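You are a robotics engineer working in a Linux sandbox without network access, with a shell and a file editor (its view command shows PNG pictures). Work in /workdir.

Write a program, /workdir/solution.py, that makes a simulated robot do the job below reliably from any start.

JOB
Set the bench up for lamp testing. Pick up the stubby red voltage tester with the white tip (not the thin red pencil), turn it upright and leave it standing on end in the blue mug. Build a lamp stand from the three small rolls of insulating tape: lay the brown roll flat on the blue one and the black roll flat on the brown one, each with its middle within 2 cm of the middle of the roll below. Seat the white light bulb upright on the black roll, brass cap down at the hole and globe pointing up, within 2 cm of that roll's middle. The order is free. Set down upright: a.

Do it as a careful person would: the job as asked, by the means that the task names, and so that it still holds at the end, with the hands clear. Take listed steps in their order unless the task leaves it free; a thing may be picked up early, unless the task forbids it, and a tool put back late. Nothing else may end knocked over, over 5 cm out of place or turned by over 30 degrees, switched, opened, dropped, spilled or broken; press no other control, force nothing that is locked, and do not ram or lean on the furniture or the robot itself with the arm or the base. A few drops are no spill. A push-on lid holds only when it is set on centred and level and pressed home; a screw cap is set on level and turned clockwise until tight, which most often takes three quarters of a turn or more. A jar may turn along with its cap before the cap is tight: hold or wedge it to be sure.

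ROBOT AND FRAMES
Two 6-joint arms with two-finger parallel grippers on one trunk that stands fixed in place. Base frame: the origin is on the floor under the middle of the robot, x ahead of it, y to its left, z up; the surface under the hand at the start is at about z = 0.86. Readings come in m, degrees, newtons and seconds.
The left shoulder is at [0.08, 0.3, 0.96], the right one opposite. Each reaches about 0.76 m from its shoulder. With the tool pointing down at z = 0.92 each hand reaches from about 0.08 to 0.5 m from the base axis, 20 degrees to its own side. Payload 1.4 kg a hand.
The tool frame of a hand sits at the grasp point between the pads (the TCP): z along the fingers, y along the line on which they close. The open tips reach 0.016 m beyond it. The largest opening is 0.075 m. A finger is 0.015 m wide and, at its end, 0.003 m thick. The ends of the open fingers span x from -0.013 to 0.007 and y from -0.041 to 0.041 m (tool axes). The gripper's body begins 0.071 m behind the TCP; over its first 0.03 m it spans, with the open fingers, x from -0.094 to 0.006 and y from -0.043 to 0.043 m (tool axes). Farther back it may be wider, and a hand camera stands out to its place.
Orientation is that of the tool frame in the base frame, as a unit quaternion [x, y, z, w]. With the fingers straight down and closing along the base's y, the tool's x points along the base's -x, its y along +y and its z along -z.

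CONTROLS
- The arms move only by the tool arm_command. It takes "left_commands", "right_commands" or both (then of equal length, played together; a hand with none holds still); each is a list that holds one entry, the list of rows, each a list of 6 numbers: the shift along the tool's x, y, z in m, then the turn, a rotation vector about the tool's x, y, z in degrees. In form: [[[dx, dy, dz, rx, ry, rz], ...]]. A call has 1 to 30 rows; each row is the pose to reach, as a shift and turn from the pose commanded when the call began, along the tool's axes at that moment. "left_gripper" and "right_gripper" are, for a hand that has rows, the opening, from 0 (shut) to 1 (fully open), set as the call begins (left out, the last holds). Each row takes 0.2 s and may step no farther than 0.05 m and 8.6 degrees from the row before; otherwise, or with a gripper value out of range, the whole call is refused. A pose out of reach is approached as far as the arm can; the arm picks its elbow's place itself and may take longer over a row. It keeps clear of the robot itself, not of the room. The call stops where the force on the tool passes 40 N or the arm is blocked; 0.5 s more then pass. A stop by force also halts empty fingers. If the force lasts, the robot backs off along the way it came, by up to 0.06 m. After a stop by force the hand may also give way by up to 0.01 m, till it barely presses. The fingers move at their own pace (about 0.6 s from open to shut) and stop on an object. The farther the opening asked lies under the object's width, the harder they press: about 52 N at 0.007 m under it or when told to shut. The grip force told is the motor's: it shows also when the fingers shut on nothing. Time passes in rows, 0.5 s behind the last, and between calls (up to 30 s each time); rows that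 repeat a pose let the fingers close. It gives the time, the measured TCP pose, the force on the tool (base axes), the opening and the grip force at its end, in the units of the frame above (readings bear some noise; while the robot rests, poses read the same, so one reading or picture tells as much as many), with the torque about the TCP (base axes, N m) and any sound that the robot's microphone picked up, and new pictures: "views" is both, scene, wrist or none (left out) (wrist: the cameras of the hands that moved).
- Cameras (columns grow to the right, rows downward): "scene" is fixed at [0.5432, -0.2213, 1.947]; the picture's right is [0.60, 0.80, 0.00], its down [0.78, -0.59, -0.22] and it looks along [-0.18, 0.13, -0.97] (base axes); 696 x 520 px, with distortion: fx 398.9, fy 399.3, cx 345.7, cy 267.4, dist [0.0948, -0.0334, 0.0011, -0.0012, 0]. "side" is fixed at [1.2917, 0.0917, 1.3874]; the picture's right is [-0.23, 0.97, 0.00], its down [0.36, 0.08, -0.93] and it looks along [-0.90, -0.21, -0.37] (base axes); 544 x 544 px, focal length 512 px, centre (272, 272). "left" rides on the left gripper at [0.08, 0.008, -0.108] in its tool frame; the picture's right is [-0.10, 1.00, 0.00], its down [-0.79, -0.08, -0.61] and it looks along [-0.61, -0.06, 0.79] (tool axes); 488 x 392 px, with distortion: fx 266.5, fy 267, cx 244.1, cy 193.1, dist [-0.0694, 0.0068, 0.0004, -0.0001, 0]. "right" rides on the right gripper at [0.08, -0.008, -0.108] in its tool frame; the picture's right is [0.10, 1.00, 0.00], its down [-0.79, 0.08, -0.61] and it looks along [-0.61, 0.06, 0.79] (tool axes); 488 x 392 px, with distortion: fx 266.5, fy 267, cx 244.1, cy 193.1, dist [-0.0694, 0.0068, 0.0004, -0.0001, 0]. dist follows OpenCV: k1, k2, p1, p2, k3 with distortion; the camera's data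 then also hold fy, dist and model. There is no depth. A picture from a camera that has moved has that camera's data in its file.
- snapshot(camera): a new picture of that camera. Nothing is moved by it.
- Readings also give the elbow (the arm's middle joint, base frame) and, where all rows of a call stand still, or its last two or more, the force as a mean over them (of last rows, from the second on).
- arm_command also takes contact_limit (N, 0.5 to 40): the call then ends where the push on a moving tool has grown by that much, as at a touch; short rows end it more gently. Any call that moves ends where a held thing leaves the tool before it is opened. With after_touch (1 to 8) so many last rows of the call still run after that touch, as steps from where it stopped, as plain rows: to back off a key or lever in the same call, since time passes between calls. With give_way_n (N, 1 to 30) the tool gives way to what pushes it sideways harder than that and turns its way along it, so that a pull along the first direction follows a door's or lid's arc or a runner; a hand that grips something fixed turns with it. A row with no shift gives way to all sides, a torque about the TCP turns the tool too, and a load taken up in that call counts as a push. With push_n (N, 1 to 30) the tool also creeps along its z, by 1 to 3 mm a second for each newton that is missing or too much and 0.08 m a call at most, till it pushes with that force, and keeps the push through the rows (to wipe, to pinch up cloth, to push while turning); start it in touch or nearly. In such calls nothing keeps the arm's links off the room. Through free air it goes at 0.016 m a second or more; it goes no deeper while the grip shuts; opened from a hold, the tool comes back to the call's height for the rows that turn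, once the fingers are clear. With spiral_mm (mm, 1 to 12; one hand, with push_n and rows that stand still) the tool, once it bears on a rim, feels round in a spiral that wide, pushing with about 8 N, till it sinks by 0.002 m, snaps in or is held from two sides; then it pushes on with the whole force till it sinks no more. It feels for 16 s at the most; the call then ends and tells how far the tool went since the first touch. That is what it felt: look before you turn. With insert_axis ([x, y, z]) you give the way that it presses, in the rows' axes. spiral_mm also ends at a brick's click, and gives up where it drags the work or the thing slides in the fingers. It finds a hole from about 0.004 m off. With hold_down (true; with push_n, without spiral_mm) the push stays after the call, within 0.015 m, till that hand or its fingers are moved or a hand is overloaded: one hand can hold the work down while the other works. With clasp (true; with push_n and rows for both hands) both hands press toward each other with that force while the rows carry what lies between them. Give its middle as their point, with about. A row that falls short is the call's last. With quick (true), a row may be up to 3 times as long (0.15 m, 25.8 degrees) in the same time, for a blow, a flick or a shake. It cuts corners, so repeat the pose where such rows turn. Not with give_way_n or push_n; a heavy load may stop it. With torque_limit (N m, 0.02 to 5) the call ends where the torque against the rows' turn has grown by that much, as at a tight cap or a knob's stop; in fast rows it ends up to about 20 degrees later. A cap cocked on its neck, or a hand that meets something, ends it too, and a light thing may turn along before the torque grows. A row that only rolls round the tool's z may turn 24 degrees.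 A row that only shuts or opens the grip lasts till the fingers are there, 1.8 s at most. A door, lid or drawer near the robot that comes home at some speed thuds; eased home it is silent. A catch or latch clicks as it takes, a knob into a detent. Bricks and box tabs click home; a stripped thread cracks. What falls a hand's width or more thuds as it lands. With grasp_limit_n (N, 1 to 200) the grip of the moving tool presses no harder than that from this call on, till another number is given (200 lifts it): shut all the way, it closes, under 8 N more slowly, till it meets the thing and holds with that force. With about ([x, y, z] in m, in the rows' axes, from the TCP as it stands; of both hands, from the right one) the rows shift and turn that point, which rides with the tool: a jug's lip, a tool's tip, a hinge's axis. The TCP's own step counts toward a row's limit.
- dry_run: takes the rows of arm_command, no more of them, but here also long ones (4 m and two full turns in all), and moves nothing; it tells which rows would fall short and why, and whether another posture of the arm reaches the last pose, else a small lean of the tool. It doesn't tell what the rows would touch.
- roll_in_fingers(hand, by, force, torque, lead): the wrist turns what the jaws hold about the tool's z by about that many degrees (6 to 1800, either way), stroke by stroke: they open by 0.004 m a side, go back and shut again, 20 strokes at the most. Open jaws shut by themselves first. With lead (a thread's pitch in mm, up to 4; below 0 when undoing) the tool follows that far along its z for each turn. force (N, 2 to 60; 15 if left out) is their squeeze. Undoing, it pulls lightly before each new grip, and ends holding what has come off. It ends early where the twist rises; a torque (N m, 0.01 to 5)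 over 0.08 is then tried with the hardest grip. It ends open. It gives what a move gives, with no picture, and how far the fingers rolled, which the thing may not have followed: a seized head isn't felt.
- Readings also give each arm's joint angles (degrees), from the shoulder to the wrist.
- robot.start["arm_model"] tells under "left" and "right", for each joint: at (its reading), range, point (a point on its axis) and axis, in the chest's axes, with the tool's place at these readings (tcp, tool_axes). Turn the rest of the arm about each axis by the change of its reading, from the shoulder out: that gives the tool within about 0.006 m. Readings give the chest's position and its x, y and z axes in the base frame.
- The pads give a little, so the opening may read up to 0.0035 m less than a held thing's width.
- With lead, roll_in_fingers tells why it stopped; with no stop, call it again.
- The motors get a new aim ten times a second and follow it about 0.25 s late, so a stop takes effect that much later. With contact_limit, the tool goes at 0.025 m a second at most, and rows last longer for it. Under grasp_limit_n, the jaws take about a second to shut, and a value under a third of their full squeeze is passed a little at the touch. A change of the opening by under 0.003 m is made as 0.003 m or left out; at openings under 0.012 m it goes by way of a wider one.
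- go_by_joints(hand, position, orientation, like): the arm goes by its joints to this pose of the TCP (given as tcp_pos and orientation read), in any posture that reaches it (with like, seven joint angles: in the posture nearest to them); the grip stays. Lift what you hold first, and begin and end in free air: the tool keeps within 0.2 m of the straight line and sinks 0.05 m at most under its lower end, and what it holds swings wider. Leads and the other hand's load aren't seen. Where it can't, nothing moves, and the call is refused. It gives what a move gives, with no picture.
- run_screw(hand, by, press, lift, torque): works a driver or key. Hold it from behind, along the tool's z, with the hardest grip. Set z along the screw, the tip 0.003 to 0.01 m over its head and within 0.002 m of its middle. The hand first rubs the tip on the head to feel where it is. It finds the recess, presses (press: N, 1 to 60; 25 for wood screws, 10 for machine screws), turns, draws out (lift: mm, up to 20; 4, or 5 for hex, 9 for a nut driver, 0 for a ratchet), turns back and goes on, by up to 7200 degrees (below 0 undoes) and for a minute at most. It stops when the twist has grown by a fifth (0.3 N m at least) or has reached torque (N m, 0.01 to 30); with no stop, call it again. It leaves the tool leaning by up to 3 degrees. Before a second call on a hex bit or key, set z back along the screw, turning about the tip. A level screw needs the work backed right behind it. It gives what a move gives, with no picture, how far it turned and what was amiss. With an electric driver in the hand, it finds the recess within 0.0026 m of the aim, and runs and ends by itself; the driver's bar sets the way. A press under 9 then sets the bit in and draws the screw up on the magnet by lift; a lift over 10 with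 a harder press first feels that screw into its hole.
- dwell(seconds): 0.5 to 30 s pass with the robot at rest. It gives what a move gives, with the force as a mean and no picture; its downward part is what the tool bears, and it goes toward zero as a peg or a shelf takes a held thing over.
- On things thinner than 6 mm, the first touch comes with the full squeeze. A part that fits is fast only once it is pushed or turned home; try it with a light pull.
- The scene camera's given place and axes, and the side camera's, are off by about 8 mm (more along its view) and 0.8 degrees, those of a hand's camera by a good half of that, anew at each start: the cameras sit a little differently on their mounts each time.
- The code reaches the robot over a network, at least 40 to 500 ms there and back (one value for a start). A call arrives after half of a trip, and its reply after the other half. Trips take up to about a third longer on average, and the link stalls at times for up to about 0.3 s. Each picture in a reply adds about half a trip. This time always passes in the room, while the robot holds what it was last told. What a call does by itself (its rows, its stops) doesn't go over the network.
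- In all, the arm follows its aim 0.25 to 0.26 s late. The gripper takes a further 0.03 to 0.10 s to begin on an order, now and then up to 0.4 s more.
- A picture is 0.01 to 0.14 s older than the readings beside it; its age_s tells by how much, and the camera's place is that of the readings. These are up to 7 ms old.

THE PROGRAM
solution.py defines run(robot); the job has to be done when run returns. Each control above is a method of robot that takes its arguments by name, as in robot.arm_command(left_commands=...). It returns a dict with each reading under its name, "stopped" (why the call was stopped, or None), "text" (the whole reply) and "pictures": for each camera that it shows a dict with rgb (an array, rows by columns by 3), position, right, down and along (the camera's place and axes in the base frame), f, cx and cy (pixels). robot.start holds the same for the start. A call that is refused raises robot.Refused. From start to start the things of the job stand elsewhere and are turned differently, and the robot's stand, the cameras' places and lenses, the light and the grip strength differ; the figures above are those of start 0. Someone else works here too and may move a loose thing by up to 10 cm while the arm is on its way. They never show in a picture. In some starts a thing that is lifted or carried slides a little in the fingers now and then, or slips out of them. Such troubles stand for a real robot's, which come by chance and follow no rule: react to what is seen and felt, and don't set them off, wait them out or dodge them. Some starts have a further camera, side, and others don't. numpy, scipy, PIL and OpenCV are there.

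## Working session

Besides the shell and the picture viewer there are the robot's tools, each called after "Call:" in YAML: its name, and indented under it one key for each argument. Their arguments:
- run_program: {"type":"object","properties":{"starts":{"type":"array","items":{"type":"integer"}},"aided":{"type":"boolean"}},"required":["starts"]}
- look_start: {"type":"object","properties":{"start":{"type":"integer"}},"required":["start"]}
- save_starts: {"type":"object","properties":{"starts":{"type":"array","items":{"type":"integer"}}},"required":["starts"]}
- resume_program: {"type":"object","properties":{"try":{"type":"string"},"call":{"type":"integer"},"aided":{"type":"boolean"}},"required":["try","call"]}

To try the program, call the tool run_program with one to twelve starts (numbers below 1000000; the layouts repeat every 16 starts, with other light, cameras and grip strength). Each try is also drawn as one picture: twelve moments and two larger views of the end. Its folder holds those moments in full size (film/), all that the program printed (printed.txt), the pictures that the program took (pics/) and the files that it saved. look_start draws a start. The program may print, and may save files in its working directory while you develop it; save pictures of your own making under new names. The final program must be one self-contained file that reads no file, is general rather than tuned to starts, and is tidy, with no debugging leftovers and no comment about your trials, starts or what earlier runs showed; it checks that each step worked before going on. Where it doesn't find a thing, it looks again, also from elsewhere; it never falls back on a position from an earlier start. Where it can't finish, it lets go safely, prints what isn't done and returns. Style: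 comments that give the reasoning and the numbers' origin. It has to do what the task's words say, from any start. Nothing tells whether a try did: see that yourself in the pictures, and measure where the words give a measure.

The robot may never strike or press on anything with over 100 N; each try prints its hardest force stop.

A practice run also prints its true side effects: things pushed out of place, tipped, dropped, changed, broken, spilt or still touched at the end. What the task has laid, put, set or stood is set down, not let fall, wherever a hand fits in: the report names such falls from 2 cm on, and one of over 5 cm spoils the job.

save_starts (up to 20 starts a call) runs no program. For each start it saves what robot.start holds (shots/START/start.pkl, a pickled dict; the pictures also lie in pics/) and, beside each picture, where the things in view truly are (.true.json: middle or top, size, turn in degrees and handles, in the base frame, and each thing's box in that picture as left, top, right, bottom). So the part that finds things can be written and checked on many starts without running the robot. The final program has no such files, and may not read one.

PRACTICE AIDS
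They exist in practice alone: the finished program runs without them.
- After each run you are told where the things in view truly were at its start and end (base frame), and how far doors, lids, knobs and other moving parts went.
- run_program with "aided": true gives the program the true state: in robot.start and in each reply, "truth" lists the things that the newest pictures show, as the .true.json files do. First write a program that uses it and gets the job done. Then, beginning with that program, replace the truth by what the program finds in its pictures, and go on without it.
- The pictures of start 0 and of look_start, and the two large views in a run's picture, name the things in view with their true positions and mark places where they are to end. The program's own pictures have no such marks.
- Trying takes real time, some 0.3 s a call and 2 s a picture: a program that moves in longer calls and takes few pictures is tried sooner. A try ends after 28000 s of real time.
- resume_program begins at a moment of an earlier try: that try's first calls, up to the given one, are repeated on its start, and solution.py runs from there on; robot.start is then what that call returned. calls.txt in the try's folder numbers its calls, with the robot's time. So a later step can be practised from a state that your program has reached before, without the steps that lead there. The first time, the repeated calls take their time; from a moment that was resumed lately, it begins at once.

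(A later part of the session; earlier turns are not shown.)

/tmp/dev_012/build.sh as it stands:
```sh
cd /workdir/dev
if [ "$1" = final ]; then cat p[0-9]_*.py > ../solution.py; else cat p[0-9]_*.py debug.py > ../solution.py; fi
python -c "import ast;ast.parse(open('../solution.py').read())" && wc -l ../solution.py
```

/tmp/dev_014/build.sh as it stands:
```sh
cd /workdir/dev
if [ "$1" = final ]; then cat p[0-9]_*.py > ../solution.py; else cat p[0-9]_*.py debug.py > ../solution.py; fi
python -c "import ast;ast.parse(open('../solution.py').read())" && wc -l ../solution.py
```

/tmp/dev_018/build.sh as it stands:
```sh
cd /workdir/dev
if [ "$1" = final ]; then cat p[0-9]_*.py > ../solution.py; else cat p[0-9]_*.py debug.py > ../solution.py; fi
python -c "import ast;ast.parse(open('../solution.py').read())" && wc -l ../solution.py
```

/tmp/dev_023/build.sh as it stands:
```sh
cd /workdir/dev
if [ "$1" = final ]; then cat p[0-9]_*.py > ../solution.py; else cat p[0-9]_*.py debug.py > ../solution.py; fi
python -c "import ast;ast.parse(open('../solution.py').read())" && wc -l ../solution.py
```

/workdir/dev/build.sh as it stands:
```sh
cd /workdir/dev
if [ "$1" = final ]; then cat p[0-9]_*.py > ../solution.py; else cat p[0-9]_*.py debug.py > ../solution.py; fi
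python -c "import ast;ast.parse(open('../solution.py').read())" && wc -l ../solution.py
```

Call:
run_program:
  starts: [232,233,239,241,243,245]
  aided: true

```text
start 232: the program ran to its end; ended at 313 s after 179 calls; force stops 0; side effects: none; picture: runs/024_start232/film.png
truly, at the start (base frame, m): voltage pen middle [0.485, 0.194, 0.87], turned 69.0 degrees; mug middle [0.675, -0.028, 0.907], turned -109.0 degrees; roll of insulating tape middle [0.482, -0.182, 0.869], turned -160.0 degrees; roll of insulating tape middle [0.595, -0.275, 0.869], turned 59.0 degrees; roll of insulating tape middle [0.464, -0.06, 0.869], turned 137.0 degrees; lamp marked a middle [0.487, -0.306, 0.906], turned -101.0 degrees; voltage pen power switch middle [0.473, 0.161, 0.884], turned to -7.0 degrees (shut -7.0, open 7.0); left rail screw middle [0.799, 0.33, 0.903], slid to 0.0 (shut 0.0, open 0.016); carcass rail middle [0.8, 0.25, 0.878], turned -93.0 degrees; left rail bracket middle [0.812, 0.329, 0.903], turned to -0.0 degrees (shut 0.0, open 90.0); right rail screw middle [0.791, 0.17, 0.903], slid to 0.0 (shut 0.0, open 0.016); right rail bracket middle [0.804, 0.17, 0.903], turned to -0.0 degrees (shut 0.0, open 90.0)
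truly, at the end (base frame, m): voltage pen middle [0.664, -0.004, 0.941], turned 152.0 degrees; mug middle [0.675, -0.028, 0.907], turned -109.0 degrees; roll of insulating tape middle [0.597, -0.276, 0.888], turned 169.0 degrees; roll of insulating tape middle [0.595, -0.275, 0.869], turned 59.0 degrees; roll of insulating tape middle [0.598, -0.274, 0.907], turned 97.0 degrees; lamp marked a middle [0.597, -0.275, 0.963], turned -100.0 degrees
truly, parts that move: voltage pen power switch turns from -7 (shut) to 7 (open) degrees: -7 at the start, -7 to -7 on the way, -7 at the end; left rail screw slides from 0 (shut) to 16 (open) mm: 0 at the start, 0 to 0 on the way, 0 at the end; left rail bracket turns from 0 (shut) to 90 (open) degrees: -0 at the start, -0 to -0 on the way, -0 at the end; right rail screw slides from 0 (shut) to 16 (open) mm: 0 at the start, 0 to 0 on the way, 0 at the end; right rail bracket turns from 0 (shut) to 90 (open) degrees: -0 at the start, -0 to -0 on the way, -0 at the end; left dowel slides from 0 (shut) to 12 (open) mm: 0 at the start, 0 to 0 on the way, 0 at the end; right dowel slides from 0 (shut) to 12 (open) mm: 0 at the start, 0 to 0 on the way, 0 at the end; impact driver trigger slides from 0 (shut) to 8 (open) mm: -0 at the start, -0 to -0 on the way, -0 at the end
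While trying to stand the voltage tester in the mug: the tester slipped out of the fingers.
While trying to lay the black roll on the brown one: the black roll slipped out of the fingers.
The bench is set up for lamp testing.

start 233: the program ran to its end; ended at 326 s after 152 calls; force stops 0; side effects: none; picture: runs/024_start233/film.png
truly, at the start (base frame, m): voltage pen middle [0.503, 0.137, 0.87], turned -177.0 degrees; mug middle [0.65, 0.029, 0.907], turned 85.0 degrees; roll of insulating tape middle [0.409, -0.245, 0.869], turned -8.0 degrees; roll of insulating tape middle [0.475, -0.138, 0.869], turned -172.0 degrees; roll of insulating tape middle [0.426, 0.001, 0.869], turned 10.0 degrees; lamp marked a middle [0.53, -0.311, 0.906], turned 106.0 degrees; voltage pen power switch middle [0.538, 0.139, 0.884], turned to -7.0 degrees (shut -7.0, open 7.0); right rail screw middle [0.741, 0.27, 0.903], slid to 0.0 (shut 0.0, open 0.016); carcass rail middle [0.75, 0.35, 0.878], turned -93.0 degrees; right rail bracket middle [0.754, 0.27, 0.903], turned to -0.0 degrees (shut 0.0, open 90.0); left dowel middle [0.744, 0.14, 0.906], slid to 0.0 (shut 0.0, open 0.012); dowelled rail middle [0.75, 0.07, 0.878], turned -85.0 degrees
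truly, at the end (base frame, m): voltage pen middle [0.633, 0.021, 0.942], turned 152.0 degrees; mug middle [0.65, 0.029, 0.907], turned 85.0 degrees; roll of insulating tape middle [0.474, -0.139, 0.888], turned 2.0 degrees; roll of insulating tape middle [0.475, -0.138, 0.869], turned -172.0 degrees; roll of insulating tape middle [0.473, -0.139, 0.907], turned -13.0 degrees; lamp marked a middle [0.474, -0.139, 0.963], turned 126.0 degrees
truly, parts that move: voltage pen power switch turns from -7 (shut) to 7 (open) degrees: -7 at the start, -7 to -7 on the way, -7 at the end; right rail screw slides from 0 (shut) to 16 (open) mm: 0 at the start, 0 to 0 on the way, 0 at the end; right rail bracket turns from 0 (shut) to 90 (open) degrees: -0 at the start, -0 to -0 on the way, -0 at the end; left dowel slides from 0 (shut) to 12 (open) mm: 0 at the start, 0 to 0 on the way, 0 at the end; right dowel slides from 0 (shut) to 12 (open) mm: 0 at the start, 0 to 0 on the way, 0 at the end; left rail screw slides from 0 (shut) to 16 (open) mm: 0 at the start, 0 to 0 on the way, 0 at the end; left rail bracket turns from 0 (shut) to 90 (open) degrees: -0 at the start, -0 to -0 on the way, -0 at the end; hot glue gun trigger slides from 0 (shut) to 8 (open) mm: -0 at the start, -0 to -0 on the way, -0 at the end
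The bench is set up for lamp testing.

start 239: the program ran to its end; ended at 375 s after 204 calls; force stops 0; side effects: none; picture: runs/024_start239/film.png
truly, at the start (base frame, m): voltage pen middle [0.464, 0.185, 0.87], turned -20.0 degrees; mug middle [0.497, 0.068, 0.907], turned -169.0 degrees; roll of insulating tape middle [0.392, -0.196, 0.869], turned 74.0 degrees; roll of insulating tape middle [0.655, -0.153, 0.869], turned 76.0 degrees; roll of insulating tape middle [0.448, -0.031, 0.869], turned 5.0 degrees; lamp marked a middle [0.566, -0.21, 0.906], turned -93.0 degrees; voltage pen power switch middle [0.431, 0.197, 0.884], turned to -7.0 degrees (shut -7.0, open 7.0); carcass rail middle [0.75, 0.3, 0.878], turned -93.0 degrees; right rail screw middle [0.741, 0.22, 0.903], slid to 0.0 (shut 0.0, open 0.016); right rail bracket middle [0.754, 0.22, 0.903], turned to -0.0 degrees (shut 0.0, open 90.0); front leg plate middle [0.73, -0.52, 0.877], turned -90.0 degrees; left dowel middle [0.744, 0.09, 0.906], slid to 0.0 (shut 0.0, open 0.012); right dowel middle [0.756, -0.05, 0.906], slid to 0.0 (shut 0.0, open 0.012)
truly, at the end (base frame, m): voltage pen middle [0.532, 0.061, 0.942], turned -171.0 degrees; mug middle [0.497, 0.067, 0.907], turned -169.0 degrees; roll of insulating tape middle [0.658, -0.154, 0.888], turned 64.0 degrees; roll of insulating tape middle [0.655, -0.153, 0.869], turned 76.0 degrees; roll of insulating tape middle [0.66, -0.154, 0.907], turned -15.0 degrees; lamp marked a middle [0.659, -0.154, 0.963], turned -91.0 degrees
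truly, parts that move: voltage pen power switch turns from -7 (shut) to 7 (open) degrees: -7 at the start, -7 to -7 on the way, -7 at the end; right rail screw slides from 0 (shut) to 16 (open) mm: 0 at the start, 0 to 0 on the way, 0 at the end; right rail bracket turns from 0 (shut) to 90 (open) degrees: -0 at the start, -0 to -0 on the way, -0 at the end; left dowel slides from 0 (shut) to 12 (open) mm: 0 at the start, 0 to 0 on the way, 0 at the end; right dowel slides from 0 (shut) to 12 (open) mm: 0 at the start, 0 to 0 on the way, 0 at the end; left rail screw slides from 0 (shut) to 16 (open) mm: 0 at the start, 0 to 0 on the way, 0 at the end; left rail bracket turns from 0 (shut) to 90 (open) degrees: -0 at the start, -0 to -0 on the way, -0 at the end; hot glue gun trigger slides from 0 (shut) to 8 (open) mm: -0 at the start, -0 to -0 on the way, -0 at the end
The bench is set up for lamp testing.

start 241: the program ran to its end; ended at 239 s after 147 calls; force stops 0; side effects: none; picture: runs/024_start241/film.png
truly, at the start (base frame, m): voltage pen middle [0.486, 0.214, 0.87], turned 23.0 degrees; mug middle [0.607, 0.072, 0.907], turned 2.0 degrees; roll of insulating tape middle [0.551, -0.267, 0.869], turned 6.0 degrees; roll of insulating tape middle [0.581, -0.045, 0.869], turned -75.0 degrees; roll of insulating tape middle [0.438, -0.013, 0.869], turned -34.0 degrees; lamp marked a middle [0.723, -0.22, 0.906], turned -33.0 degrees; voltage pen power switch middle [0.454, 0.2, 0.884], turned to -7.0 degrees (shut -7.0, open 7.0); right rail screw middle [0.791, 0.22, 0.903], slid to 0.0 (shut 0.0, open 0.016); carcass rail middle [0.8, 0.3, 0.878], turned -93.0 degrees; right rail bracket middle [0.804, 0.22, 0.903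], turned to -0.0 degrees (shut 0.0, open 90.0); front leg plate middle [0.78, -0.52, 0.877], turned -90.0 degrees
truly, at the end (base frame, m): voltage pen middle [0.574, 0.081, 0.941], turned 152.0 degrees; mug middle [0.607, 0.072, 0.907], turned 2.0 degrees; roll of insulating tape middle [0.581, -0.043, 0.888], turned 66.0 degrees; roll of insulating tape middle [0.581, -0.045, 0.869], turned -75.0 degrees; roll of insulating tape middle [0.585, -0.039, 0.907], turned -1.0 degrees; lamp marked a middle [0.589, -0.034, 0.963], turned 7.0 degrees
truly, parts that move: voltage pen power switch turns from -7 (shut) to 7 (open) degrees: -7 at the start, -7 to -7 on the way, -7 at the end; right rail screw slides from 0 (shut) to 16 (open) mm: 0 at the start, 0 to 0 on the way, 0 at the end; right rail bracket turns from 0 (shut) to 90 (open) degrees: -0 at the start, -0 to -0 on the way, -0 at the end; left dowel slides from 0 (shut) to 12 (open) mm: 0 at the start, 0 to 0 on the way, 0 at the end; left rail bracket turns from 0 (shut) to 90 (open) degrees: -0 at the start, -0 to -0 on the way, -0 at the end; right dowel slides from 0 (shut) to 12 (open) mm: 0 at the start, 0 to 0 on the way, 0 at the end; left rail screw slides from 0 (shut) to 16 (open) mm: 0 at the start, 0 to 0 on the way, 0 at the end
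While trying to lay the black roll on the brown one: the black roll has moved.
The bench is set up for lamp testing.

start 243: the program ran to its end; ended at 280 s after 168 calls; force stops 0; side effects: none; picture: runs/024_start243/film.png
truly, at the start (base frame, m): voltage pen middle [0.548, 0.223, 0.87], turned -12.0 degrees; mug middle [0.713, -0.052, 0.907], turned -105.0 degrees; roll of insulating tape middle [0.567, -0.383, 0.869], turned -125.0 degrees; roll of insulating tape middle [0.59, -0.186, 0.869], turned -82.0 degrees; roll of insulating tape middle [0.487, -0.05, 0.869], turned -131.0 degrees; lamp marked a middle [0.706, -0.37, 0.906], turned -133.0 degrees; voltage pen power switch middle [0.513, 0.23, 0.884], turned to -7.0 degrees (shut -7.0, open 7.0)
truly, at the end (base frame, m): voltage pen middle [0.701, -0.025, 0.942], turned 151.0 degrees; mug middle [0.713, -0.052, 0.907], turned -104.0 degrees; roll of insulating tape middle [0.59, -0.184, 0.888], turned -104.0 degrees; roll of insulating tape middle [0.59, -0.186, 0.869], turned -82.0 degrees; roll of insulating tape middle [0.593, -0.183, 0.907], turned -151.0 degrees; lamp marked a middle [0.592, -0.183, 0.963], turned -113.0 degrees
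truly, parts that move: voltage pen power switch turns from -7 (shut) to 7 (open) degrees: -7 at the start, -7 to -7 on the way, -7 at the end; right rail screw slides from 0 (shut) to 16 (open) mm: 0 at the start, 0 to 0 on the way, 0 at the end; right rail bracket turns from 0 (shut) to 90 (open) degrees: -0 at the start, -0 to -0 on the way, -0 at the end; left rail bracket turns from 0 (shut) to 90 (open) degrees: -0 at the start, -0 to -0 on the way, -0 at the end; left dowel slides from 0 (shut) to 12 (open) mm: 0 at the start, 0 to 0 on the way, 0 at the end; right dowel slides from 0 (shut) to 12 (open) mm: 0 at the start, 0 to 0 on the way, 0 at the end; left rail screw slides from 0 (shut) to 16 (open) mm: 0 at the start, 0 to 0 on the way, 0 at the end; hot glue gun trigger slides from 0 (shut) to 8 (open) mm: -0 at the start, -0 to -0 on the way, -0 at the end
The bench is set up for lamp testing.

start 245: the program ran to its end; ended at 310 s after 173 calls; force stops 0; side effects: none; picture: runs/024_start245/film.png
truly, at the start (base frame, m): voltage pen middle [0.515, 0.117, 0.87], turned -76.0 degrees; mug middle [0.64, -0.028, 0.907], turned 1.0 degrees; roll of insulating tape middle [0.461, -0.197, 0.869], turned 78.0 degrees; roll of insulating tape middle [0.633, -0.237, 0.869], turned -112.0 degrees; roll of insulating tape middle [0.485, -0.086, 0.869], turned -94.0 degrees; lamp marked a middle [0.633, -0.369, 0.906], turned 93.0 degrees; voltage pen power switch middle [0.506, 0.151, 0.884], turned to -7.0 degrees (shut -7.0, open 7.0); left rail screw middle [0.799, 0.33, 0.903], slid to 0.0 (shut 0.0, open 0.016); carcass rail middle [0.8, 0.25, 0.878], turned -93.0 degrees; right rail screw middle [0.791, 0.17, 0.903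], slid to 0.0 (shut 0.0, open 0.016); left rail bracket middle [0.812, 0.329, 0.903], turned to -0.0 degrees (shut 0.0, open 90.0); right rail bracket middle [0.804, 0.17, 0.903], turned to -0.0 degrees (shut 0.0, open 90.0)
truly, at the end (base frame, m): voltage pen middle [0.606, -0.019, 0.941], turned 152.0 degrees; mug middle [0.64, -0.028, 0.907], turned 2.0 degrees; roll of insulating tape middle [0.638, -0.236, 0.888], turned 78.0 degrees; roll of insulating tape middle [0.633, -0.237, 0.869], turned -112.0 degrees; roll of insulating tape middle [0.643, -0.236, 0.907], turned -114.0 degrees; lamp marked a middle [0.645, -0.235, 0.963], turned 113.0 degrees
truly, parts that move: voltage pen power switch turns from -7 (shut) to 7 (open) degrees: -7 at the start, -7 to -7 on the way, -7 at the end; left rail screw slides from 0 (shut) to 16 (open) mm: 0 at the start, 0 to 0 on the way, 0 at the end; right rail screw slides from 0 (shut) to 16 (open) mm: 0 at the start, 0 to 0 on the way, 0 at the end; left rail bracket turns from 0 (shut) to 90 (open) degrees: -0 at the start, -0 to -0 on the way, -0 at the end; right rail bracket turns from 0 (shut) to 90 (open) degrees: -0 at the start, -0 to -0 on the way, -0 at the end; left dowel slides from 0 (shut) to 12 (open) mm: 0 at the start, 0 to 0 on the way, 0 at the end; right dowel slides from 0 (shut) to 12 (open) mm: 0 at the start, 0 to 0 on the way, 0 at the end
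While trying to lay the brown roll on the blue one: the brown roll slipped out of the fingers.
The bench is set up for lamp testing.
```

```bash
cd /workdir; rm -rf /tmp/dev_024; cp -r dev /tmp/dev_024; sh dev/build.sh final; awk 'length>120' solution.py | wc -l; sed -n 1,330p solution.py
```

```text
1799 ../solution.py
0
"""Sets the bench up for lamp testing: stands the voltage tester in the mug, stacks the brown and
the black roll on the blue one, and seats the bulb on top.

Seeing. Each thing is a small solid model whose outline is fitted to the colour edges of a picture,
which gives its pose without any depth. The scene camera finds the things and sets the frame in
which they are noted. The arms' readings are off by millimetres and degrees, so a hand aligns itself
by its own camera before every grip and every setting down.

Planning. For each step the grips of both arms are ranked by reach and by the room that they leave.
If no one grip can both take a thing and set it down, the thing is laid down between two grips.

Checking. A hand looks after every short move near a thing, measures how its load sits in the
fingers, and measures each new layer of the pile. Whatever goes wrong raises Trouble: the load is
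then put back, the bench is surveyed anew and the step is begun again.

Lengths are in metres and angles in degrees, unless they are said to be radians.
"""

import contextlib
import itertools
import math
from dataclasses import dataclass, replace

import cv2
import numpy as np
from scipy.spatial.distance import cdist
from scipy.spatial.transform import Rotation

# ----------------------------------------------------------------------------- geometry

UP = np.array([0.0, 0.0, 1.0])
TABLE = 0.86                                 # height of the bench top, from the job's description
POINT_DOWN = np.diag([-1.0, 1.0, -1.0])      # the tool's axes with the fingers straight down


def unit(v):
    return v / np.linalg.norm(v, axis=-1, keepdims=True)


def turn(vector):
    """Rotation matrix of a rotation vector in radians."""
    return cv2.Rodrigues(np.asarray(vector, float))[0]


def turn_vector(matrix):
    """Rotation vector in radians of a rotation matrix."""
    return Rotation.from_matrix(matrix).as_rotvec()


def about(axis, degrees):
    """Rotation about the x, y or z axis (0, 1, 2)."""
    return turn(np.eye(3)[axis] * math.radians(degrees))


def swing_onto(a, b):
    """The smallest rotation that takes unit vector a to unit vector b."""
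    axis = np.cross(a, b)
    sine = np.linalg.norm(axis)
    return turn(axis / sine * math.atan2(sine, a @ b)) if sine > 1e-9 else np.eye(3)


def heading(v):
    """The direction of a vector seen from above: 0 is ahead and 90 to the left."""
    return math.degrees(math.atan2(v[1], v[0]))


def level(degrees):
    """Horizontal unit vector with the given heading."""
    return np.array([math.cos(math.radians(degrees)), math.sin(math.radians(degrees)), 0.0])


def angle_between(a, b):
    return math.degrees(math.acos(np.clip(a @ b, -1.0, 1.0)))


def apart(a, b):
    """Horizontal distance."""
    return math.hypot(a[0] - b[0], a[1] - b[1])


class Pose:
    """A place p and the axes R (columns) of a frame."""

    def __init__(self, p, R=np.eye(3)):
        self.p, self.R = np.array(p, float), np.array(R, float)

    def __matmul__(self, other):
        return Pose(self.p + self.R @ other.p, self.R @ other.R)

    def inverse(self):
        return Pose(-self.R.T @ self.p, self.R.T)

    def apply(self, points):
        return np.asarray(points) @ self.R.T + self.p

    def shifted(self, shift):
        return Pose(self.p + shift, self.R)


def tool_axes(head, tilt, swing=0.0, roll=0.0):
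    """Fingers leaning `tilt` degrees from straight down toward `head`, then swung to the
    left of that and rolled about themselves: the order of the arm's own wrist joints."""
    return about(2, head) @ about(1, -tilt) @ about(0, swing) @ POINT_DOWN @ about(2, roll)


def wrist_angles(R, head):
    """Tilt, swing and roll that give the axes R in tool_axes(head, ...)."""
    R = about(2, -head) @ R
    x, z = R[:, 0], R[:, 2]
    tilt = math.atan2(z[0], -z[2])
    x0 = np.array([-math.cos(tilt), 0.0, -math.sin(tilt)])
    roll = math.atan2(x @ np.cross(z, x0), x @ x0)
    return np.degrees([tilt, math.asin(np.clip(z[1], -1.0, 1.0)), roll])


class Arm:
    """Closed-form kinematics. The lengths are those between the axes in start["arm_model"]."""

    UPPER, FORE, FORE_KINK = 0.264, 0.2522, 13.76
    SHOULDER_OUT, WRIST_DROP, WRIST_TO_TCP = 0.02, 0.074, np.array([0.044, 0.0, 0.1663])
    # The joints' ranges that both arms have in that model, with the swing counted from its middle.
    LOW, HIGH = np.array([[-145, -88, 2, -88, -88, -118], [145, 118, 175, 88, 88, 118]])

    def __init__(self, start, name):
        chest, model = np.array(start["chest position"]), start["arm_model"][name]
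        self.foot = chest + [*model["point"][0][:2], 0.0]      # on the first axis, at shoulder height

    def head_to(self, point):
        return heading(point - self.foot)

    def joints(self, pose):
        """The six joint angles for a pose: heading, shoulder, elbow, and the wrist's pitch, swing
        and roll. Also how many metres the arm is short of full stretch; the angles always keep
        5 mm of that, since a straight elbow cannot be steered."""
        centre = pose.p - pose.R @ self.WRIST_TO_TCP
        head = self.head_to(centre)
        tilt, swing, roll = wrist_angles(pose.R, head)
        out = apart(centre, self.foot) - self.SHOULDER_OUT - self.WRIST_DROP * math.sin(math.radians(tilt))
        rise = centre[2] - self.foot[2] + self.WRIST_DROP * math.cos(math.radians(tilt))
        a, b, span = self.UPPER, self.FORE, math.hypot(out, rise)
        bend = math.acos(max(-1.0, (min(span, a + b - 0.005) ** 2 - a * a - b * b) / (2 * a * b)))
        shoulder = math.degrees(math.atan2(out, rise) - math.atan2(b * math.sin(bend), a + b * math.cos(bend)))
        elbow = math.degrees(bend) + self.FORE_KINK
        return np.array([head, shoulder, elbow, 180.0 - tilt - shoulder - elbow, swing, roll]), a + b - span

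    def links(self, q):
        """The elbow's place, the wrist's place and the tool's pose at these joint angles."""
        def link(length, from_up):
            return length * (math.sin(math.radians(from_up)) * level(q[0]) + math.cos(math.radians(from_up)) * UP)

        elbow = self.foot + link(self.SHOULDER_OUT, 90) + link(self.UPPER, q[1])
        wrist = elbow + link(self.FORE, q[1] + q[2] - self.FORE_KINK)
        R = tool_axes(q[0], 180.0 - q[1:4].sum(), q[4], q[5])
        return elbow, wrist, Pose(wrist + link(self.WRIST_DROP, q[1:4].sum()) + R @ self.WRIST_TO_TCP, R)

    def slack(self, pose):
        """The room in degrees to the nearest joint limit, negative out of reach. Two millimetres
        short of full stretch count as one degree."""
        q, spare = self.joints(pose)
        return min(500 * spare, (q - self.LOW).min(), (self.HIGH - q).min())

    def polar(self, pose):
        """A pose as heading, distance and height from the arm's first axis, tilt, swing and roll."""
        head = self.head_to(pose.p)
        return np.array([head, apart(pose.p, self.foot), pose.p[2], *wrist_angles(pose.R, head)])

    def from_polar(self, c):
        return Pose([*(self.foot + c[1] * level(c[0]))[:2], c[2]], tool_axes(c[0], *c[3:]))

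    def between(self, a, b, step=0.025, step_degrees=6.0):
        """Poses from a (left out) to b. Blending in polar coordinates round the arm's first
        axis keeps the way within reach, and never rolls the wrist through its stop. The steps
        leave room for the friction lead under a row's limits of 0.05 m and 8.6 degrees."""
        ca, cb = self.polar(a), self.polar(b)
        d = cb - ca
        length = math.hypot(math.radians(d[0]) * max(ca[1], cb[1]), d[1], d[2])
        angle = abs(d[0]) + np.linalg.norm(d[3:])
        n = max(1, math.ceil(max(length / step, angle / step_degrees)))
        return [self.from_polar(ca + d * i / n) for i in range(1, n + 1)]


# ----------------------------------------------------------------------------- the things

def drum(*rings):
    """Corners of a convex body of revolution about z, from its (radius, height) rings."""
    a = np.linspace(0, 2 * np.pi, 36, endpoint=False)
    return np.vstack([np.c_[r * np.cos(a), r * np.sin(a), np.full(a.size, z)] for r, z in rings])


def beam(rounding, *cuts):
    """Corners of a convex body along z with rounded edges, from its (half x, half y, z) cuts."""
    ball = unit(np.array([v for v in itertools.product((-1, 0, 1), repeat=3) if any(v)], float))
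    inner = np.array([[sx * (x - rounding), sy * (y - rounding), z + end * rounding]
                      for (x, y, z), end in zip(cuts, (1, -1)) for sx in (-1, 1) for sy in (-1, 1)])
    return (inner[:, None] + rounding * ball).reshape(-1, 3)


def ring(radius, height, size, count=12):
    """Balls (x, y, z, radius) round the z axis."""
    return np.c_[drum((radius, height))[::36 // count], np.full(count, size)]


def along_axis(*heights):
    """Points on the z axis."""
    return np.array([[0.0, 0.0, z] for z in heights])


def on_top(radius, height, colour):
    """Marks on a circle that faces up."""
    return drum((radius, height))[::3], UP, colour


def on_wall(radius, height, colour):
    """Marks on a circle that faces outward."""
    return drum((radius, height))[::2], drum((1.0, 0.0))[::2], colour


def from_the_side(points, colour):
    """Marks inside a long body, which its own ends hide from a camera that looks along it."""
    normals = drum((1.0, 0.0))[::6]
    return np.repeat(points, len(normals), 0), np.tile(normals, (len(points), 1)), colour


@dataclass
class Shape:
    """A kind of thing. Its frame has z along its axis and the origin in its foot."""
    colour: str
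    height: float
    parts: list                 # convex bodies that make up its outline, with their colours
    marks: list = ()            # points inside the outline, the way they face (None: any) and their colour
    details: list = ()          # small bodies on it, with their colours
    core: np.ndarray = None     # a thin bright circle on it
    balls: np.ndarray = None    # rows of (x, y, z, radius) that fill it, for keeping clear of it
    lying: tuple = None         # on its side: height of the origin, degrees that its axis rises
    tilt_error: float = 1.5     # degrees to which a hand's camera tells how it leans

    def corners(self):
        return np.vstack([corners for corners, _ in self.parts])


# All sizes down to the end of SHAPES come from fitting these same shapes to pictures of the things.
ROLL_R, ROLL_H = 0.0336, 0.019
MUG_R, MUG_H, MUG_FLOOR = 0.040, 0.095, 0.008
BULB_R, BULB_H, BULB_WAIST = 0.0292, 0.093, 0.067
TESTER_L, TESTER_BODY, TESTER_W, TESTER_H = 0.149, 0.119, 0.024, 0.020
SWITCH = beam(0.001, (0.0012, 0.0123, 0.031), (0.0012, 0.0123, 0.046)) @ about(2, 7) + [0.0155, 0.0, 0.0]
TESTER_BULK = np.array([0.003, 0.0, 0.025])       # between the middles of its butt and of its switch
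HANDLE = np.array([[0.040 + 0.031 * math.cos(a), 0.0, 0.054 + 0.029 * math.sin(a)]
                   for a in np.radians(np.arange(-60, 61, 30))])      # along the mug's x


def roll_shape(colour):
    """A roll of tape. Its dark hole and the pale rim of its card core tell it from other round things."""
    marks = [on_top(0.026, ROLL_H, colour), on_top(0.008, ROLL_H, "hole"), on_wall(ROLL_R, ROLL_H / 2, colour)]
    return Shape(colour, ROLL_H, [(drum((ROLL_R, 0.0005), (ROLL_R, ROLL_H - 0.0005)), colour)], marks,
                 core=drum((0.0189, ROLL_H)), balls=ring(0.0245, ROLL_H / 2, ROLL_H / 2), tilt_error=0.5)


SHAPES = {
    "blue roll": roll_shape("blue"),
    "brown roll": roll_shape("brown"),
    "black roll": roll_shape("black"),
    "mug": Shape(
        "glazed", MUG_H, [(drum((0.0376, 0.0027), (MUG_R, MUG_H)), "glazed")],
        marks=[on_top(0.018, MUG_H, "mouth"), on_wall(0.039, 0.06, "blue")],
        details=[(drum((0.0395, MUG_H + 0.001)), "mouth")],
        balls=np.vstack([ring(0.026, 0.02, 0.016, 9), ring(0.026, 0.055, 0.016, 9), ring(0.033, 0.087, 0.008, 18),
                         np.c_[HANDLE, np.full(len(HANDLE), 0.01)]])),
    "bulb": Shape(
        "white", BULB_H,
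        [(drum((0.0215, 0.0), (0.0132, 0.016)), "brass"), (drum((0.0139, 0.016), (0.0168, 0.0257)), "white"),
         (drum((0.0168, 0.0257), (0.0273, 0.051), (BULB_R, BULB_WAIST), (0.0203, 0.0855), (0.0, BULB_H)), "white")],
        marks=[(drum((0.012, 0.05), (0.012, 0.065))[::6], None, "white")],
        balls=np.vstack([[0, 0, 0.064, BULB_R], [0, 0, 0.035, 0.02], ring(0.013, 0.008, 0.008, 6)]),
        lying=(0.0214, 6.6)),
    # Its width, white tip and black switch set the tester apart from the red pencil, and the mark
    # behind its butt from any longer red handle. Its x points to the side that has the switch.
    "tester": Shape(
        "red", TESTER_L,
        [(beam(0.006, (TESTER_H / 2, TESTER_W / 2, 0.0), (TESTER_H / 2, TESTER_W / 2, TESTER_BODY)), "red"),
         (beam(0.0, (0.0065, 0.0079, TESTER_BODY), (0.0009, 0.0017, TESTER_L)), "tip"),
         (np.vstack([SWITCH, SWITCH - [0.004, 0.0, 0.0]]), "switch")],
        marks=[from_the_side(along_axis(0.008, 0.06, 0.068, 0.076, 0.112) + [0.008, 0.0, 0.0], "red"),
               from_the_side(along_axis(0.135, 0.141), "tip"),
               (along_axis(0.036, 0.0385, 0.041) + [0.0167, 0.0, 0.0], np.array([1.0, 0.0, 0.0]), "switch"),
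               (along_axis(0.036, 0.0385, 0.041) - [0.01, 0.0, 0.0], np.array([-1.0, 0.0, 0.0]), "red"),
               (along_axis(-0.012, -0.02) + [0.01, 0.0, 0.0], np.array([0.6, 0.0, 0.8]), "not red")],
        details=[(drum((0.0029, 0.0104)) @ about(1, -90) + [0.0, 0.0, 0.0863], "black"),
                 (drum((0.0050, 0.0104)) @ about(1, -90) + [0.0, 0.0, 0.1033], "black"), (SWITCH, "black")],
        balls=np.c_[along_axis(*np.linspace(0.011, 0.137, 9)), np.full(9, 0.011)],
        lying=(TESTER_H / 2, 0.0)),
}
# From below the tester's tip looks black, and a pale floor can pass for it: in the fingers it is left out.
HELD = {name: replace(shape, parts=[part for part in shape.parts if part[1] != "tip"],
                      marks=[mark for mark in shape.marks if mark[2] != "tip"]) for name, shape in SHAPES.items()}


def standing(x, y, z=TABLE):
    return Pose([x, y, z])


def lying(shape, x, y, head, spin=0):
    """A thing on its side with its middle over (x, y), its axis toward `head`, and its x upward
    or turned from there by `spin`."""
    height, rise = shape.lying
    R = about(2, head + 180) @ about(1, rise - 90)
    foot = np.array([x, y, 0.0]) - R[:, 2] * shape.height / 2
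    return Pose([foot[0], foot[1], TABLE + height], R @ about(2, spin))


def middle(shape, pose):
    return pose.apply([0.0, 0.0, shape.height / 2])


def finger_parts(width):
    """The two fingers in the tool frame, each as a tip and a root, as the hand's camera shows
    them: wedges with a flat pad side that widen toward the gripper's body."""
    joint = [[-0.0265, 0, -0.01], [0.005, 0, -0.01], [0.005, 0.0072, -0.01]]
    tip = [[0.0045, 0, 0.016], [-0.0065, 0, 0.016], [-0.009, 0, 0.014], [0.0045, 0.0022, 0.016]] + joint
    root = [[-0.066, 0, -0.066], [0.006, 0, -0.066], [0.006, 0.031, -0.066]] + joint
    return [(np.array(part) + [0, width / 2, 0]) * [1, side, 1] for part in (tip, root) for side in (-1, 1)]


# The gripper's body as described, and as wide as the rails on which the open fingers run.
GRIPPER_BODY = np.array([[x, y, z] for x in (-0.094, 0.008) for y in (-0.07, 0.07) for z in (-0.1, -0.062)])


# ----------------------------------------------------------------------------- pictures

def ramp(x, zero, one):
```

```bash
cd /workdir; sed -n 330,625p solution.py
```

```text
def ramp(x, zero, one):
    """A soft threshold: 0 up to `zero`, 1 from `one` on, in either direction."""
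    return np.clip((x - zero) / (one - zero), 0.0, 1.0)


def sample(image, uv):
    """Bilinear samples at pixel positions uv (rows, columns, 2)."""
    return cv2.remap(image, uv.astype(np.float32), None, cv2.INTER_LINEAR, borderMode=cv2.BORDER_REPLICATE)


class Picture:
    """One camera picture, with the camera's pose and maps of how well each pixel fits a colour.
    `wood` is the bench's colour in case too little of it shows. `shade` is how much darker (as a
    log ratio) the tester's white tip may be, since a hand that is close casts its shadow on it."""

    def __init__(self, data, pose=None, wood=None, shade=0.0):
        self.data = data
        self.pose = pose or Pose(data["position"], np.array([data["right"], data["down"], data["along"]]).T)
        self.f = np.array([data["f"], data.get("fy", data["f"])])
        self.centre = np.array([data["cx"], data["cy"]])
        self.dist = np.array(data.get("dist", np.zeros(5)), float)
        self.rgb = cv2.GaussianBlur(np.asarray(data["rgb"], np.float32), (0, 0), 0.6)
        self.clear = np.zeros(self.rgb.shape[:2], np.float32)     # 0 where something blocks the view
        self.clear[1:-1, 1:-1] = 1
        self.wood, self.shade = self.bench_colour(wood), shade
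        self.colours = self.colour_maps()

    def project(self, points):
        """Pixel positions of points, by OpenCV's lens model."""
        c = (np.asarray(points) - self.pose.p) @ self.pose.R
        x, y = (c[..., i] / np.maximum(c[..., 2], 0.01) for i in (0, 1))
        k1, k2, p1, p2, k3 = self.dist
        r2 = np.minimum(x * x + y * y, 1.8)       # the polynomial holds only inside the picture
        radial = 1 + r2 * (k1 + r2 * (k2 + r2 * k3))
        return self.centre + self.f * np.stack([x * radial + 2 * p1 * x * y + p2 * (r2 + 2 * x * x),
                                                y * radial + p1 * (r2 + 2 * y * y) + 2 * p2 * x * y], -1)

    def depth(self, point):
        return (point - self.pose.p) @ self.pose.R[:, 2]

    def pixels_per_metre(self, point):
        return self.f[0] / max(self.depth(point), 0.03)

    def pixels(self, uv):
        """Index of the nearest pixels. What lies outside falls on the border, which is never clear."""
        height, width = self.clear.shape
        return (np.clip(np.rint(uv[..., 1]), 0, height - 1).astype(int),
                np.clip(np.rint(uv[..., 0]), 0, width - 1).astype(int))

    def block(self, corners):
        """Marks what a convex body covers."""
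        corners = corners[self.depth(corners) > 0]
        if len(corners):
            hull = cv2.convexHull(np.rint(np.clip(self.project(corners), -2000, 2000)).astype(np.int32))
            cv2.fillConvexPoly(self.clear, hull, 0.0)
            cv2.polylines(self.clear, [hull], True, 0.0, 5)

    def bench_colour(self, fallback):
        """The bench's wood is the reference that takes out each camera's brightness and cast: the
        median of the yellowish, unclipped pixels on the front part of the bench, which is mostly bare."""
        x, y = np.meshgrid(np.arange(0.46, 0.8, 0.005), np.arange(-0.5, 0.5, 0.005))
        points = np.c_[x.ravel(), y.ravel(), np.full(x.size, TABLE)]
        at = self.pixels(self.project(points[self.depth(points) > 0.05]))
        rgb = self.rgb[at][self.clear[at] > 0]
        r, g, b = rgb.T + 1
        rgb = rgb[(r > 0.95 * g) & (r < 1.5 * g) & (b < 0.85 * g) & (b > 0.45 * g) & (g > 70) & (r < 245)]
        if len(rgb) > 200:
            return np.median(rgb, axis=0)
        return fallback if fallback is not None else np.array([180.0, 152.0, 105.0])     # in neutral light

    def colour_maps(self):
        """Log ratios against the wood, which shading leaves alone. `warm` is about 0.18 on the
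        brown roll and 0.65 on the tester; `cool` is 0.35 on anything grey, 1.2 on the blue things
        and -0.75 on brass; `light` is about -0.75 on the brown roll and -1.05 on the black one.
        Each threshold lies about halfway between the colours that it has to part."""
        r, g, b = np.moveaxis(np.log((self.rgb + 0.04 * self.wood) / (1.04 * self.wood)), -1, 0)
        warm, cool, light = r - g, b - r, (r + g + b) / 3
        blue, red = ramp(cool, 0.6, 0.85), ramp(warm, 0.3, 0.45)
        glazed, tinged = ramp(cool, 0.1, 0.24), ramp(warm, 0.04, 0.11)
        wood = (1 - glazed) * ramp(warm, 0.2, 0.1) * ramp(light, -0.85, -0.55)
        maps = {"blue": blue, "red": red, "glazed": glazed, "wood": wood, "mouth": (1 - blue) * (1 - wood),
                "white": glazed * (1 - blue) * ramp(light, -0.3, -0.05),
                "tip": glazed * (1 - blue) * ramp(light + self.shade, -0.3, -0.05),
                "switch": (1 - red) * ramp(light, -0.2, -0.45), "not red": 1 - red,
                "brown": tinged * (1 - red) * ramp(light, -0.2, -0.45),
                "black": (1 - tinged) * (1 - blue) * ramp(light, -0.5, -0.8),
                "brass": ramp(b - g, -0.15, -0.4), "hole": ramp(light, -0.4, -0.7) * ramp(cool, 0.2, 0.05),
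                "finger": ramp(light, -0.2, -0.55)}
        return {name: m.astype(np.float32) for name, m in maps.items()}


def outline(picture, parts, pose, spacing):
    """Points on the outline of a union of convex parts: per part, its colour, their places
    in space, their pixels and their outward normals in the picture."""
    hulls = []
    for corners, _ in parts:
        points = pose.apply(corners)
        uv = picture.project(points)
        order = cv2.convexHull(uv.astype(np.float32), returnPoints=False).ravel()
        side = np.roll(uv[order], -1, 0) - uv[order]
        length = np.linalg.norm(side, axis=1) + 1e-9
        hulls.append((points[order], uv[order], np.c_[side[:, 1], -side[:, 0]] / length[:, None], length))
    found = []
    for i, (corners, _, normals, length) in enumerate(hulls):
        ends = np.cumsum(length)
        count = int(np.clip(ends[-1] / spacing, 10, 150))
        at = (np.arange(count) + 0.5) * ends[-1] / count
        k = np.searchsorted(ends, at)
        share = (1 - (ends[k] - at) / length[k])[:, None]
        points = corners[k] * (1 - share) + corners[(k + 1) % len(corners)] * share
        uv, keep = picture.project(points), np.ones(count, bool)
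        for j, (_, other_uv, other_normals, _) in enumerate(hulls):
            if j != i:
                beyond = ((uv + normals[k])[:, None] - other_uv) * other_normals
                keep &= beyond.sum(-1).max(1) > 0
        if keep.any():
            found.append((parts[i][1], points[keep], uv[keep], normals[k][keep]))
    return found


def loop_normals(uv):
    """Outward normals of a closed loop of pixels."""
    tangent = np.roll(uv, -1, 0) - np.roll(uv, 1, 0)
    normals = unit(np.c_[tangent[:, 1], -tangent[:, 0]] + 1e-9)
    return normals * np.sign(((uv - uv.mean(0)) * normals).sum())


def is_glancing(picture, shape, pose):
    """Seen from under 13 degrees, a roll's glossy top mirrors the room and shows no colour."""
    return shape.core is not None and abs(unit(pose.inverse().apply(picture.pose.p) - ROLL_H * UP)[2]) < 0.22


def colour_outline(picture, shape, pose, spacing):
    """Where a thing's colours end: at its outline, or at the foot and sides of a glancing roll."""
    if not is_glancing(picture, shape, pose):
        return outline(picture, shape.parts, pose, spacing)
    eye = pose.inverse().apply(picture.pose.p)
    half = math.degrees(math.acos(ROLL_R / max(math.hypot(*eye[:2]), 0.04)))
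    arc = np.array([ROLL_R * level(heading(eye) + a) for a in np.linspace(-half, half, 20)])
    side = along_axis(*np.linspace(0.0005, ROLL_H - 0.0005, 8))
    points = pose.apply(np.vstack([arc[0] + side[:0:-1], arc + side[0], arc[-1] + side[1:]]))
    uv = picture.project(points)
    return [(shape.colour, points[1:-1], uv[1:-1], loop_normals(uv)[1:-1])]


def match(picture, shape, pose, in_view, shifts=np.zeros((1, 2))):
    """How well the shape, moved by each pixel shift, fits the picture: 1 is perfect. Its colours
    have to be just inside the outline and on the marks, and not just outside, where wood is best.
    It scores less if under the share `in_view` of its outline can be seen. "Just" is 3.5 mm,
    a little more than the search's grid."""
    scale = picture.pixels_per_metre(middle(shape, pose))
    gap, blue, wood = max(1.5, 0.0035 * scale), picture.colours["blue"], picture.colours["wood"]
    total, seen_total, count = 0.0, 0.0, 1e-6
    for colour, _, uv, normals in colour_outline(picture, shape, pose, 0.005 * scale):
        inner, outer = (picture.pixels((uv + side * gap * normals)[None] + shifts[:, None]) for side in (-1, 1))
        own, seen = picture.colours[colour], picture.clear[inner] * picture.clear[outer]
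        ends = np.maximum(1 - own[outer], blue[inner] - blue[outer])      # the mug's blue against a white wall
        edge = own[inner] * (0.6 * ends + 0.4 * wood[outer])
        total, seen_total, count = total + (seen * edge).sum(1), seen_total + seen.sum(1), count + len(uv)
    score = total / (0.85 * seen_total + 0.15 * count) * ramp(seen_total / count, in_view / 3, in_view)
    eye = pose.inverse().apply(picture.pose.p)
    for points, normals, colour in shape.marks:
        if normals is not None:
            points = points[(unit(eye - points) * normals).sum(1) > 0.45]     # not at a glancing angle
        if len(points):
            at = picture.pixels(picture.project(pose.apply(points))[None] + shifts[:, None])
            seen = picture.clear[at]
            share = ((seen * picture.colours[colour][at]).sum(1) + 0.3) / (seen.sum(1) + 0.4)     # 3/4 if hidden
            score = score * (0.3 + 0.7 * share)
    return score


def peak(profiles, weights):
    """Sub-sample place and height of the best weighted local maximum in each row."""
    left, mid, right = profiles[:, :-2], profiles[:, 1:-1], profiles[:, 2:]
    value = mid * weights[:, 1:-1] * (mid >= left) * (mid >= right)
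    k = value.argmax(1)
    a, b, c = (m[np.arange(len(k)), k] for m in (left, mid, right))
    return k + 1 + np.clip(0.5 * (a - c) / np.minimum(a - 2 * b + c, -1e-6), -0.5, 0.5), value.max(1)


def find_edges(picture, shape, pose, reach):
    """Searches `reach` pixels across the outline and the core's circle for the true edges.
    Returns the model's points, normals, the edges' pixels and a weight for each."""
    steps = np.arange(-reach - 2.0, reach + 2.1, 0.5)
    near = np.exp(-0.5 * (steps / (reach + 0.5)) ** 2)
    rows = []
    lines = colour_outline(picture, shape, pose, 2.5) + outline(picture, shape.details, pose, 2.5)
    if shape.core is not None and not is_glancing(picture, shape, pose):
        points = pose.apply(shape.core)
        lines.append((None, points, picture.project(points), loop_normals(picture.project(points))))
    for colour, points, uv, normals in lines:
        across = uv[:, None] + steps[None, :, None] * normals[:, None]
        rgb = 0.7 * (sample(picture.rgb, across) / picture.wood) ** 1.5     # nearly linear light: unbiased edges
        if colour is None:
            red = rgb[..., 0]
            strength = red - 0.5 * (np.roll(red, 3, 1) + np.roll(red, -3, 1))
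            likely = ramp(red - np.maximum(np.roll(red, 4, 1), np.roll(red, -4, 1)), -0.02, 0.04)
        else:
            strength = np.linalg.norm(np.roll(rgb, 1, 1) - np.roll(rgb, -1, 1), axis=-1)
            inside = sample(picture.colours[colour], across)
            before, after = np.roll(inside, 4, 1), np.roll(inside, -4, 1)
            likely = before * (1.1 - after)
        likely[:, :4] = likely[:, -4:] = 0
        at, value = peak(strength, likely * near)
        edge = uv + (steps[0] + 0.5 * at)[:, None] * normals
        seen = picture.clear[picture.pixels(edge + 2 * normals)] * picture.clear[picture.pixels(edge - 2 * normals)]
        rows.append((points, normals, edge, seen * ramp(value, 0.01, 0.06)))
    return [np.concatenate(column) for column in zip(*rows)]


def refine(picture, shape, pose, slack):
    """Fits the pose to the picture's edges by robust least squares. `slack` gives how far it
    may stray: metres along the base's x, y, z and degrees about the shape's own x, y, z."""
    slack = np.r_[slack[:3], np.radians(slack[3:])]
    first, total = pose, np.zeros(6)
    reach = max(2.5, 0.007 * picture.pixels_per_metre(middle(shape, pose)))
    for share in (1.0, 0.7, 0.45, 0.3, 0.2, 0.1):       # edges are sought within 7 mm, then ever closer
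        width = max(2.0, reach * share)
        points, normals, edges, weight = find_edges(picture, shape, pose, math.ceil(width))
        pivot, uv = middle(shape, pose), picture.project(points)
        slope = np.stack([((picture.project(points + 1e-5 * e) - uv) * normals).sum(1) / 1e-5 for e in np.eye(3)], 1)
        jacobian = np.c_[slope, np.cross(points - pivot, slope) @ first.R]
        miss, step = ((edges - uv) * normals).sum(1), np.zeros(6)
        for cut in (1.5, 0.8, 0.5, 0.4):
            # Neighbouring edge points err alike, so all of them count as about 25 of 0.5 px.
            w = weight * np.clip(1 - ((miss - jacobian @ step) / max(1.2, cut * width)) ** 2, 0, 1) ** 2
            w = w * min(1.0, 25 / max(weight.sum(), 1)) / 0.5 ** 2
            step = np.linalg.solve(jacobian.T @ (w[:, None] * jacobian) + np.diag(slack ** -2.0),
                                   jacobian.T @ (w * miss) - total / slack ** 2)
        total += step
        rotation = turn(first.R @ step[3:])
        pose = Pose(pivot + step[:3] + rotation @ (pose.p - pivot), rotation @ pose.R)
    return pose


def search(picture, shape, guesses, span, slack, expected=None, in_view=0.3):
    """Slides each guessed pose `span` metres either way across the picture, then fits the most
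    promising few. Of fits that score alike it prefers the one nearest to the `expected` pose.
    Returns the best (pose, score), or (None, 0)."""
    def merit(entry):
        pose, score = entry
        if expected is None:
            return score
        away = np.linalg.norm(middle(shape, pose) - middle(shape, expected)) / span
        return score * (1 - 0.2 * min(1.0, away + angle_between(pose.R[:, 2], expected.R[:, 2]) / 15))

    present = cv2.integral(picture.colours[shape.colour] * picture.clear)
    height, width = picture.clear.shape
    grid = np.arange(-span, span + 1e-6, 0.003)
    shifts = np.stack(np.meshgrid(grid, grid), -1).reshape(-1, 2)
    corners, ranked = shape.corners(), []
    for pose in guesses:
        centre = middle(shape, pose)
        if picture.depth(centre) < 0.06:
            continue
        scale, uv = picture.pixels_per_metre(centre), picture.project(pose.apply(corners))
        box = [uv.min(0) - span * scale, uv.max(0) + span * scale]
        (x0, y0), (x1, y1) = np.clip(box, 0, [width, height]).astype(int)
        if present[y1, x1] - present[y0, x1] - present[y1, x0] + present[y0, x0] < (0.015 * scale) ** 2:
            continue        # not even a patch of 15 mm has its colour
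        scores = match(picture, shape, pose, in_view, shifts * scale)
        best = scores.argmax()
        ranked.append((pose.shifted(picture.pose.R[:, :2] @ shifts[best]), scores[best]))
    fits = [refine(picture, shape, pose, slack) for pose, score in sorted(ranked, key=merit)[-3:] if score > 0.15]
    return max(((pose, match(picture, shape, pose, in_view)[0]) for pose in fits), key=merit, default=(None, 0.0))


# ----------------------------------------------------------------------------- the hands' cameras

def nominal_mount(name):
    """The camera in its hand's tool frame, as described; the left is the right's mirror image."""
    side = 1.0 if name == "right" else -1.0
    along = unit(np.array([-0.6088, 0.0594 * side, 0.7911]))
    right = np.array([0.0975 * side, 0.9952, 0.0])
    right = unit(right - along * (right @ along))
    return Pose([0.08, -0.008 * side, -0.108], np.array([right, np.cross(along, right), along]).T)


def measure_mount(name, pictures, width):
    """The camera sits several millimetres off its described place, more than a roll leaves
    between the open fingers. Its true place follows from where it sees the fingertips.
    The pixelwise maximum of several pictures gives the dark fingers a bright background."""
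    mount = nominal_mount(name)
    rgb = np.max([p["rgb"] for p in pictures], axis=0)
    picture = Picture({**pictures[0], "rgb": rgb}, mount)
    picture.wood = np.percentile(rgb[120:200, 140:350].reshape(-1, 3), 60, axis=0)      # just beyond the tips
    picture.colours = picture.colour_maps()
    parts = finger_parts(width)
    tips = Shape("finger", 0.0, [(part, "finger") for part in parts[:2]])
    picture.clear[int(picture.project([-0.02, 0.0, 0.0])[1]):] = 0       # lower down the tips join their roots
    guesses = [Pose(d * mount.R[:, 2]) for d in np.arange(-0.02, 0.021, 0.005)]
    pose, score = search(picture, tips, guesses, 0.015, [0.02, 0.02, 0.02, 0.01, 0.01, 0.3])
    return (pose.inverse() @ mount, score) if pose else (mount, 0.0)
```

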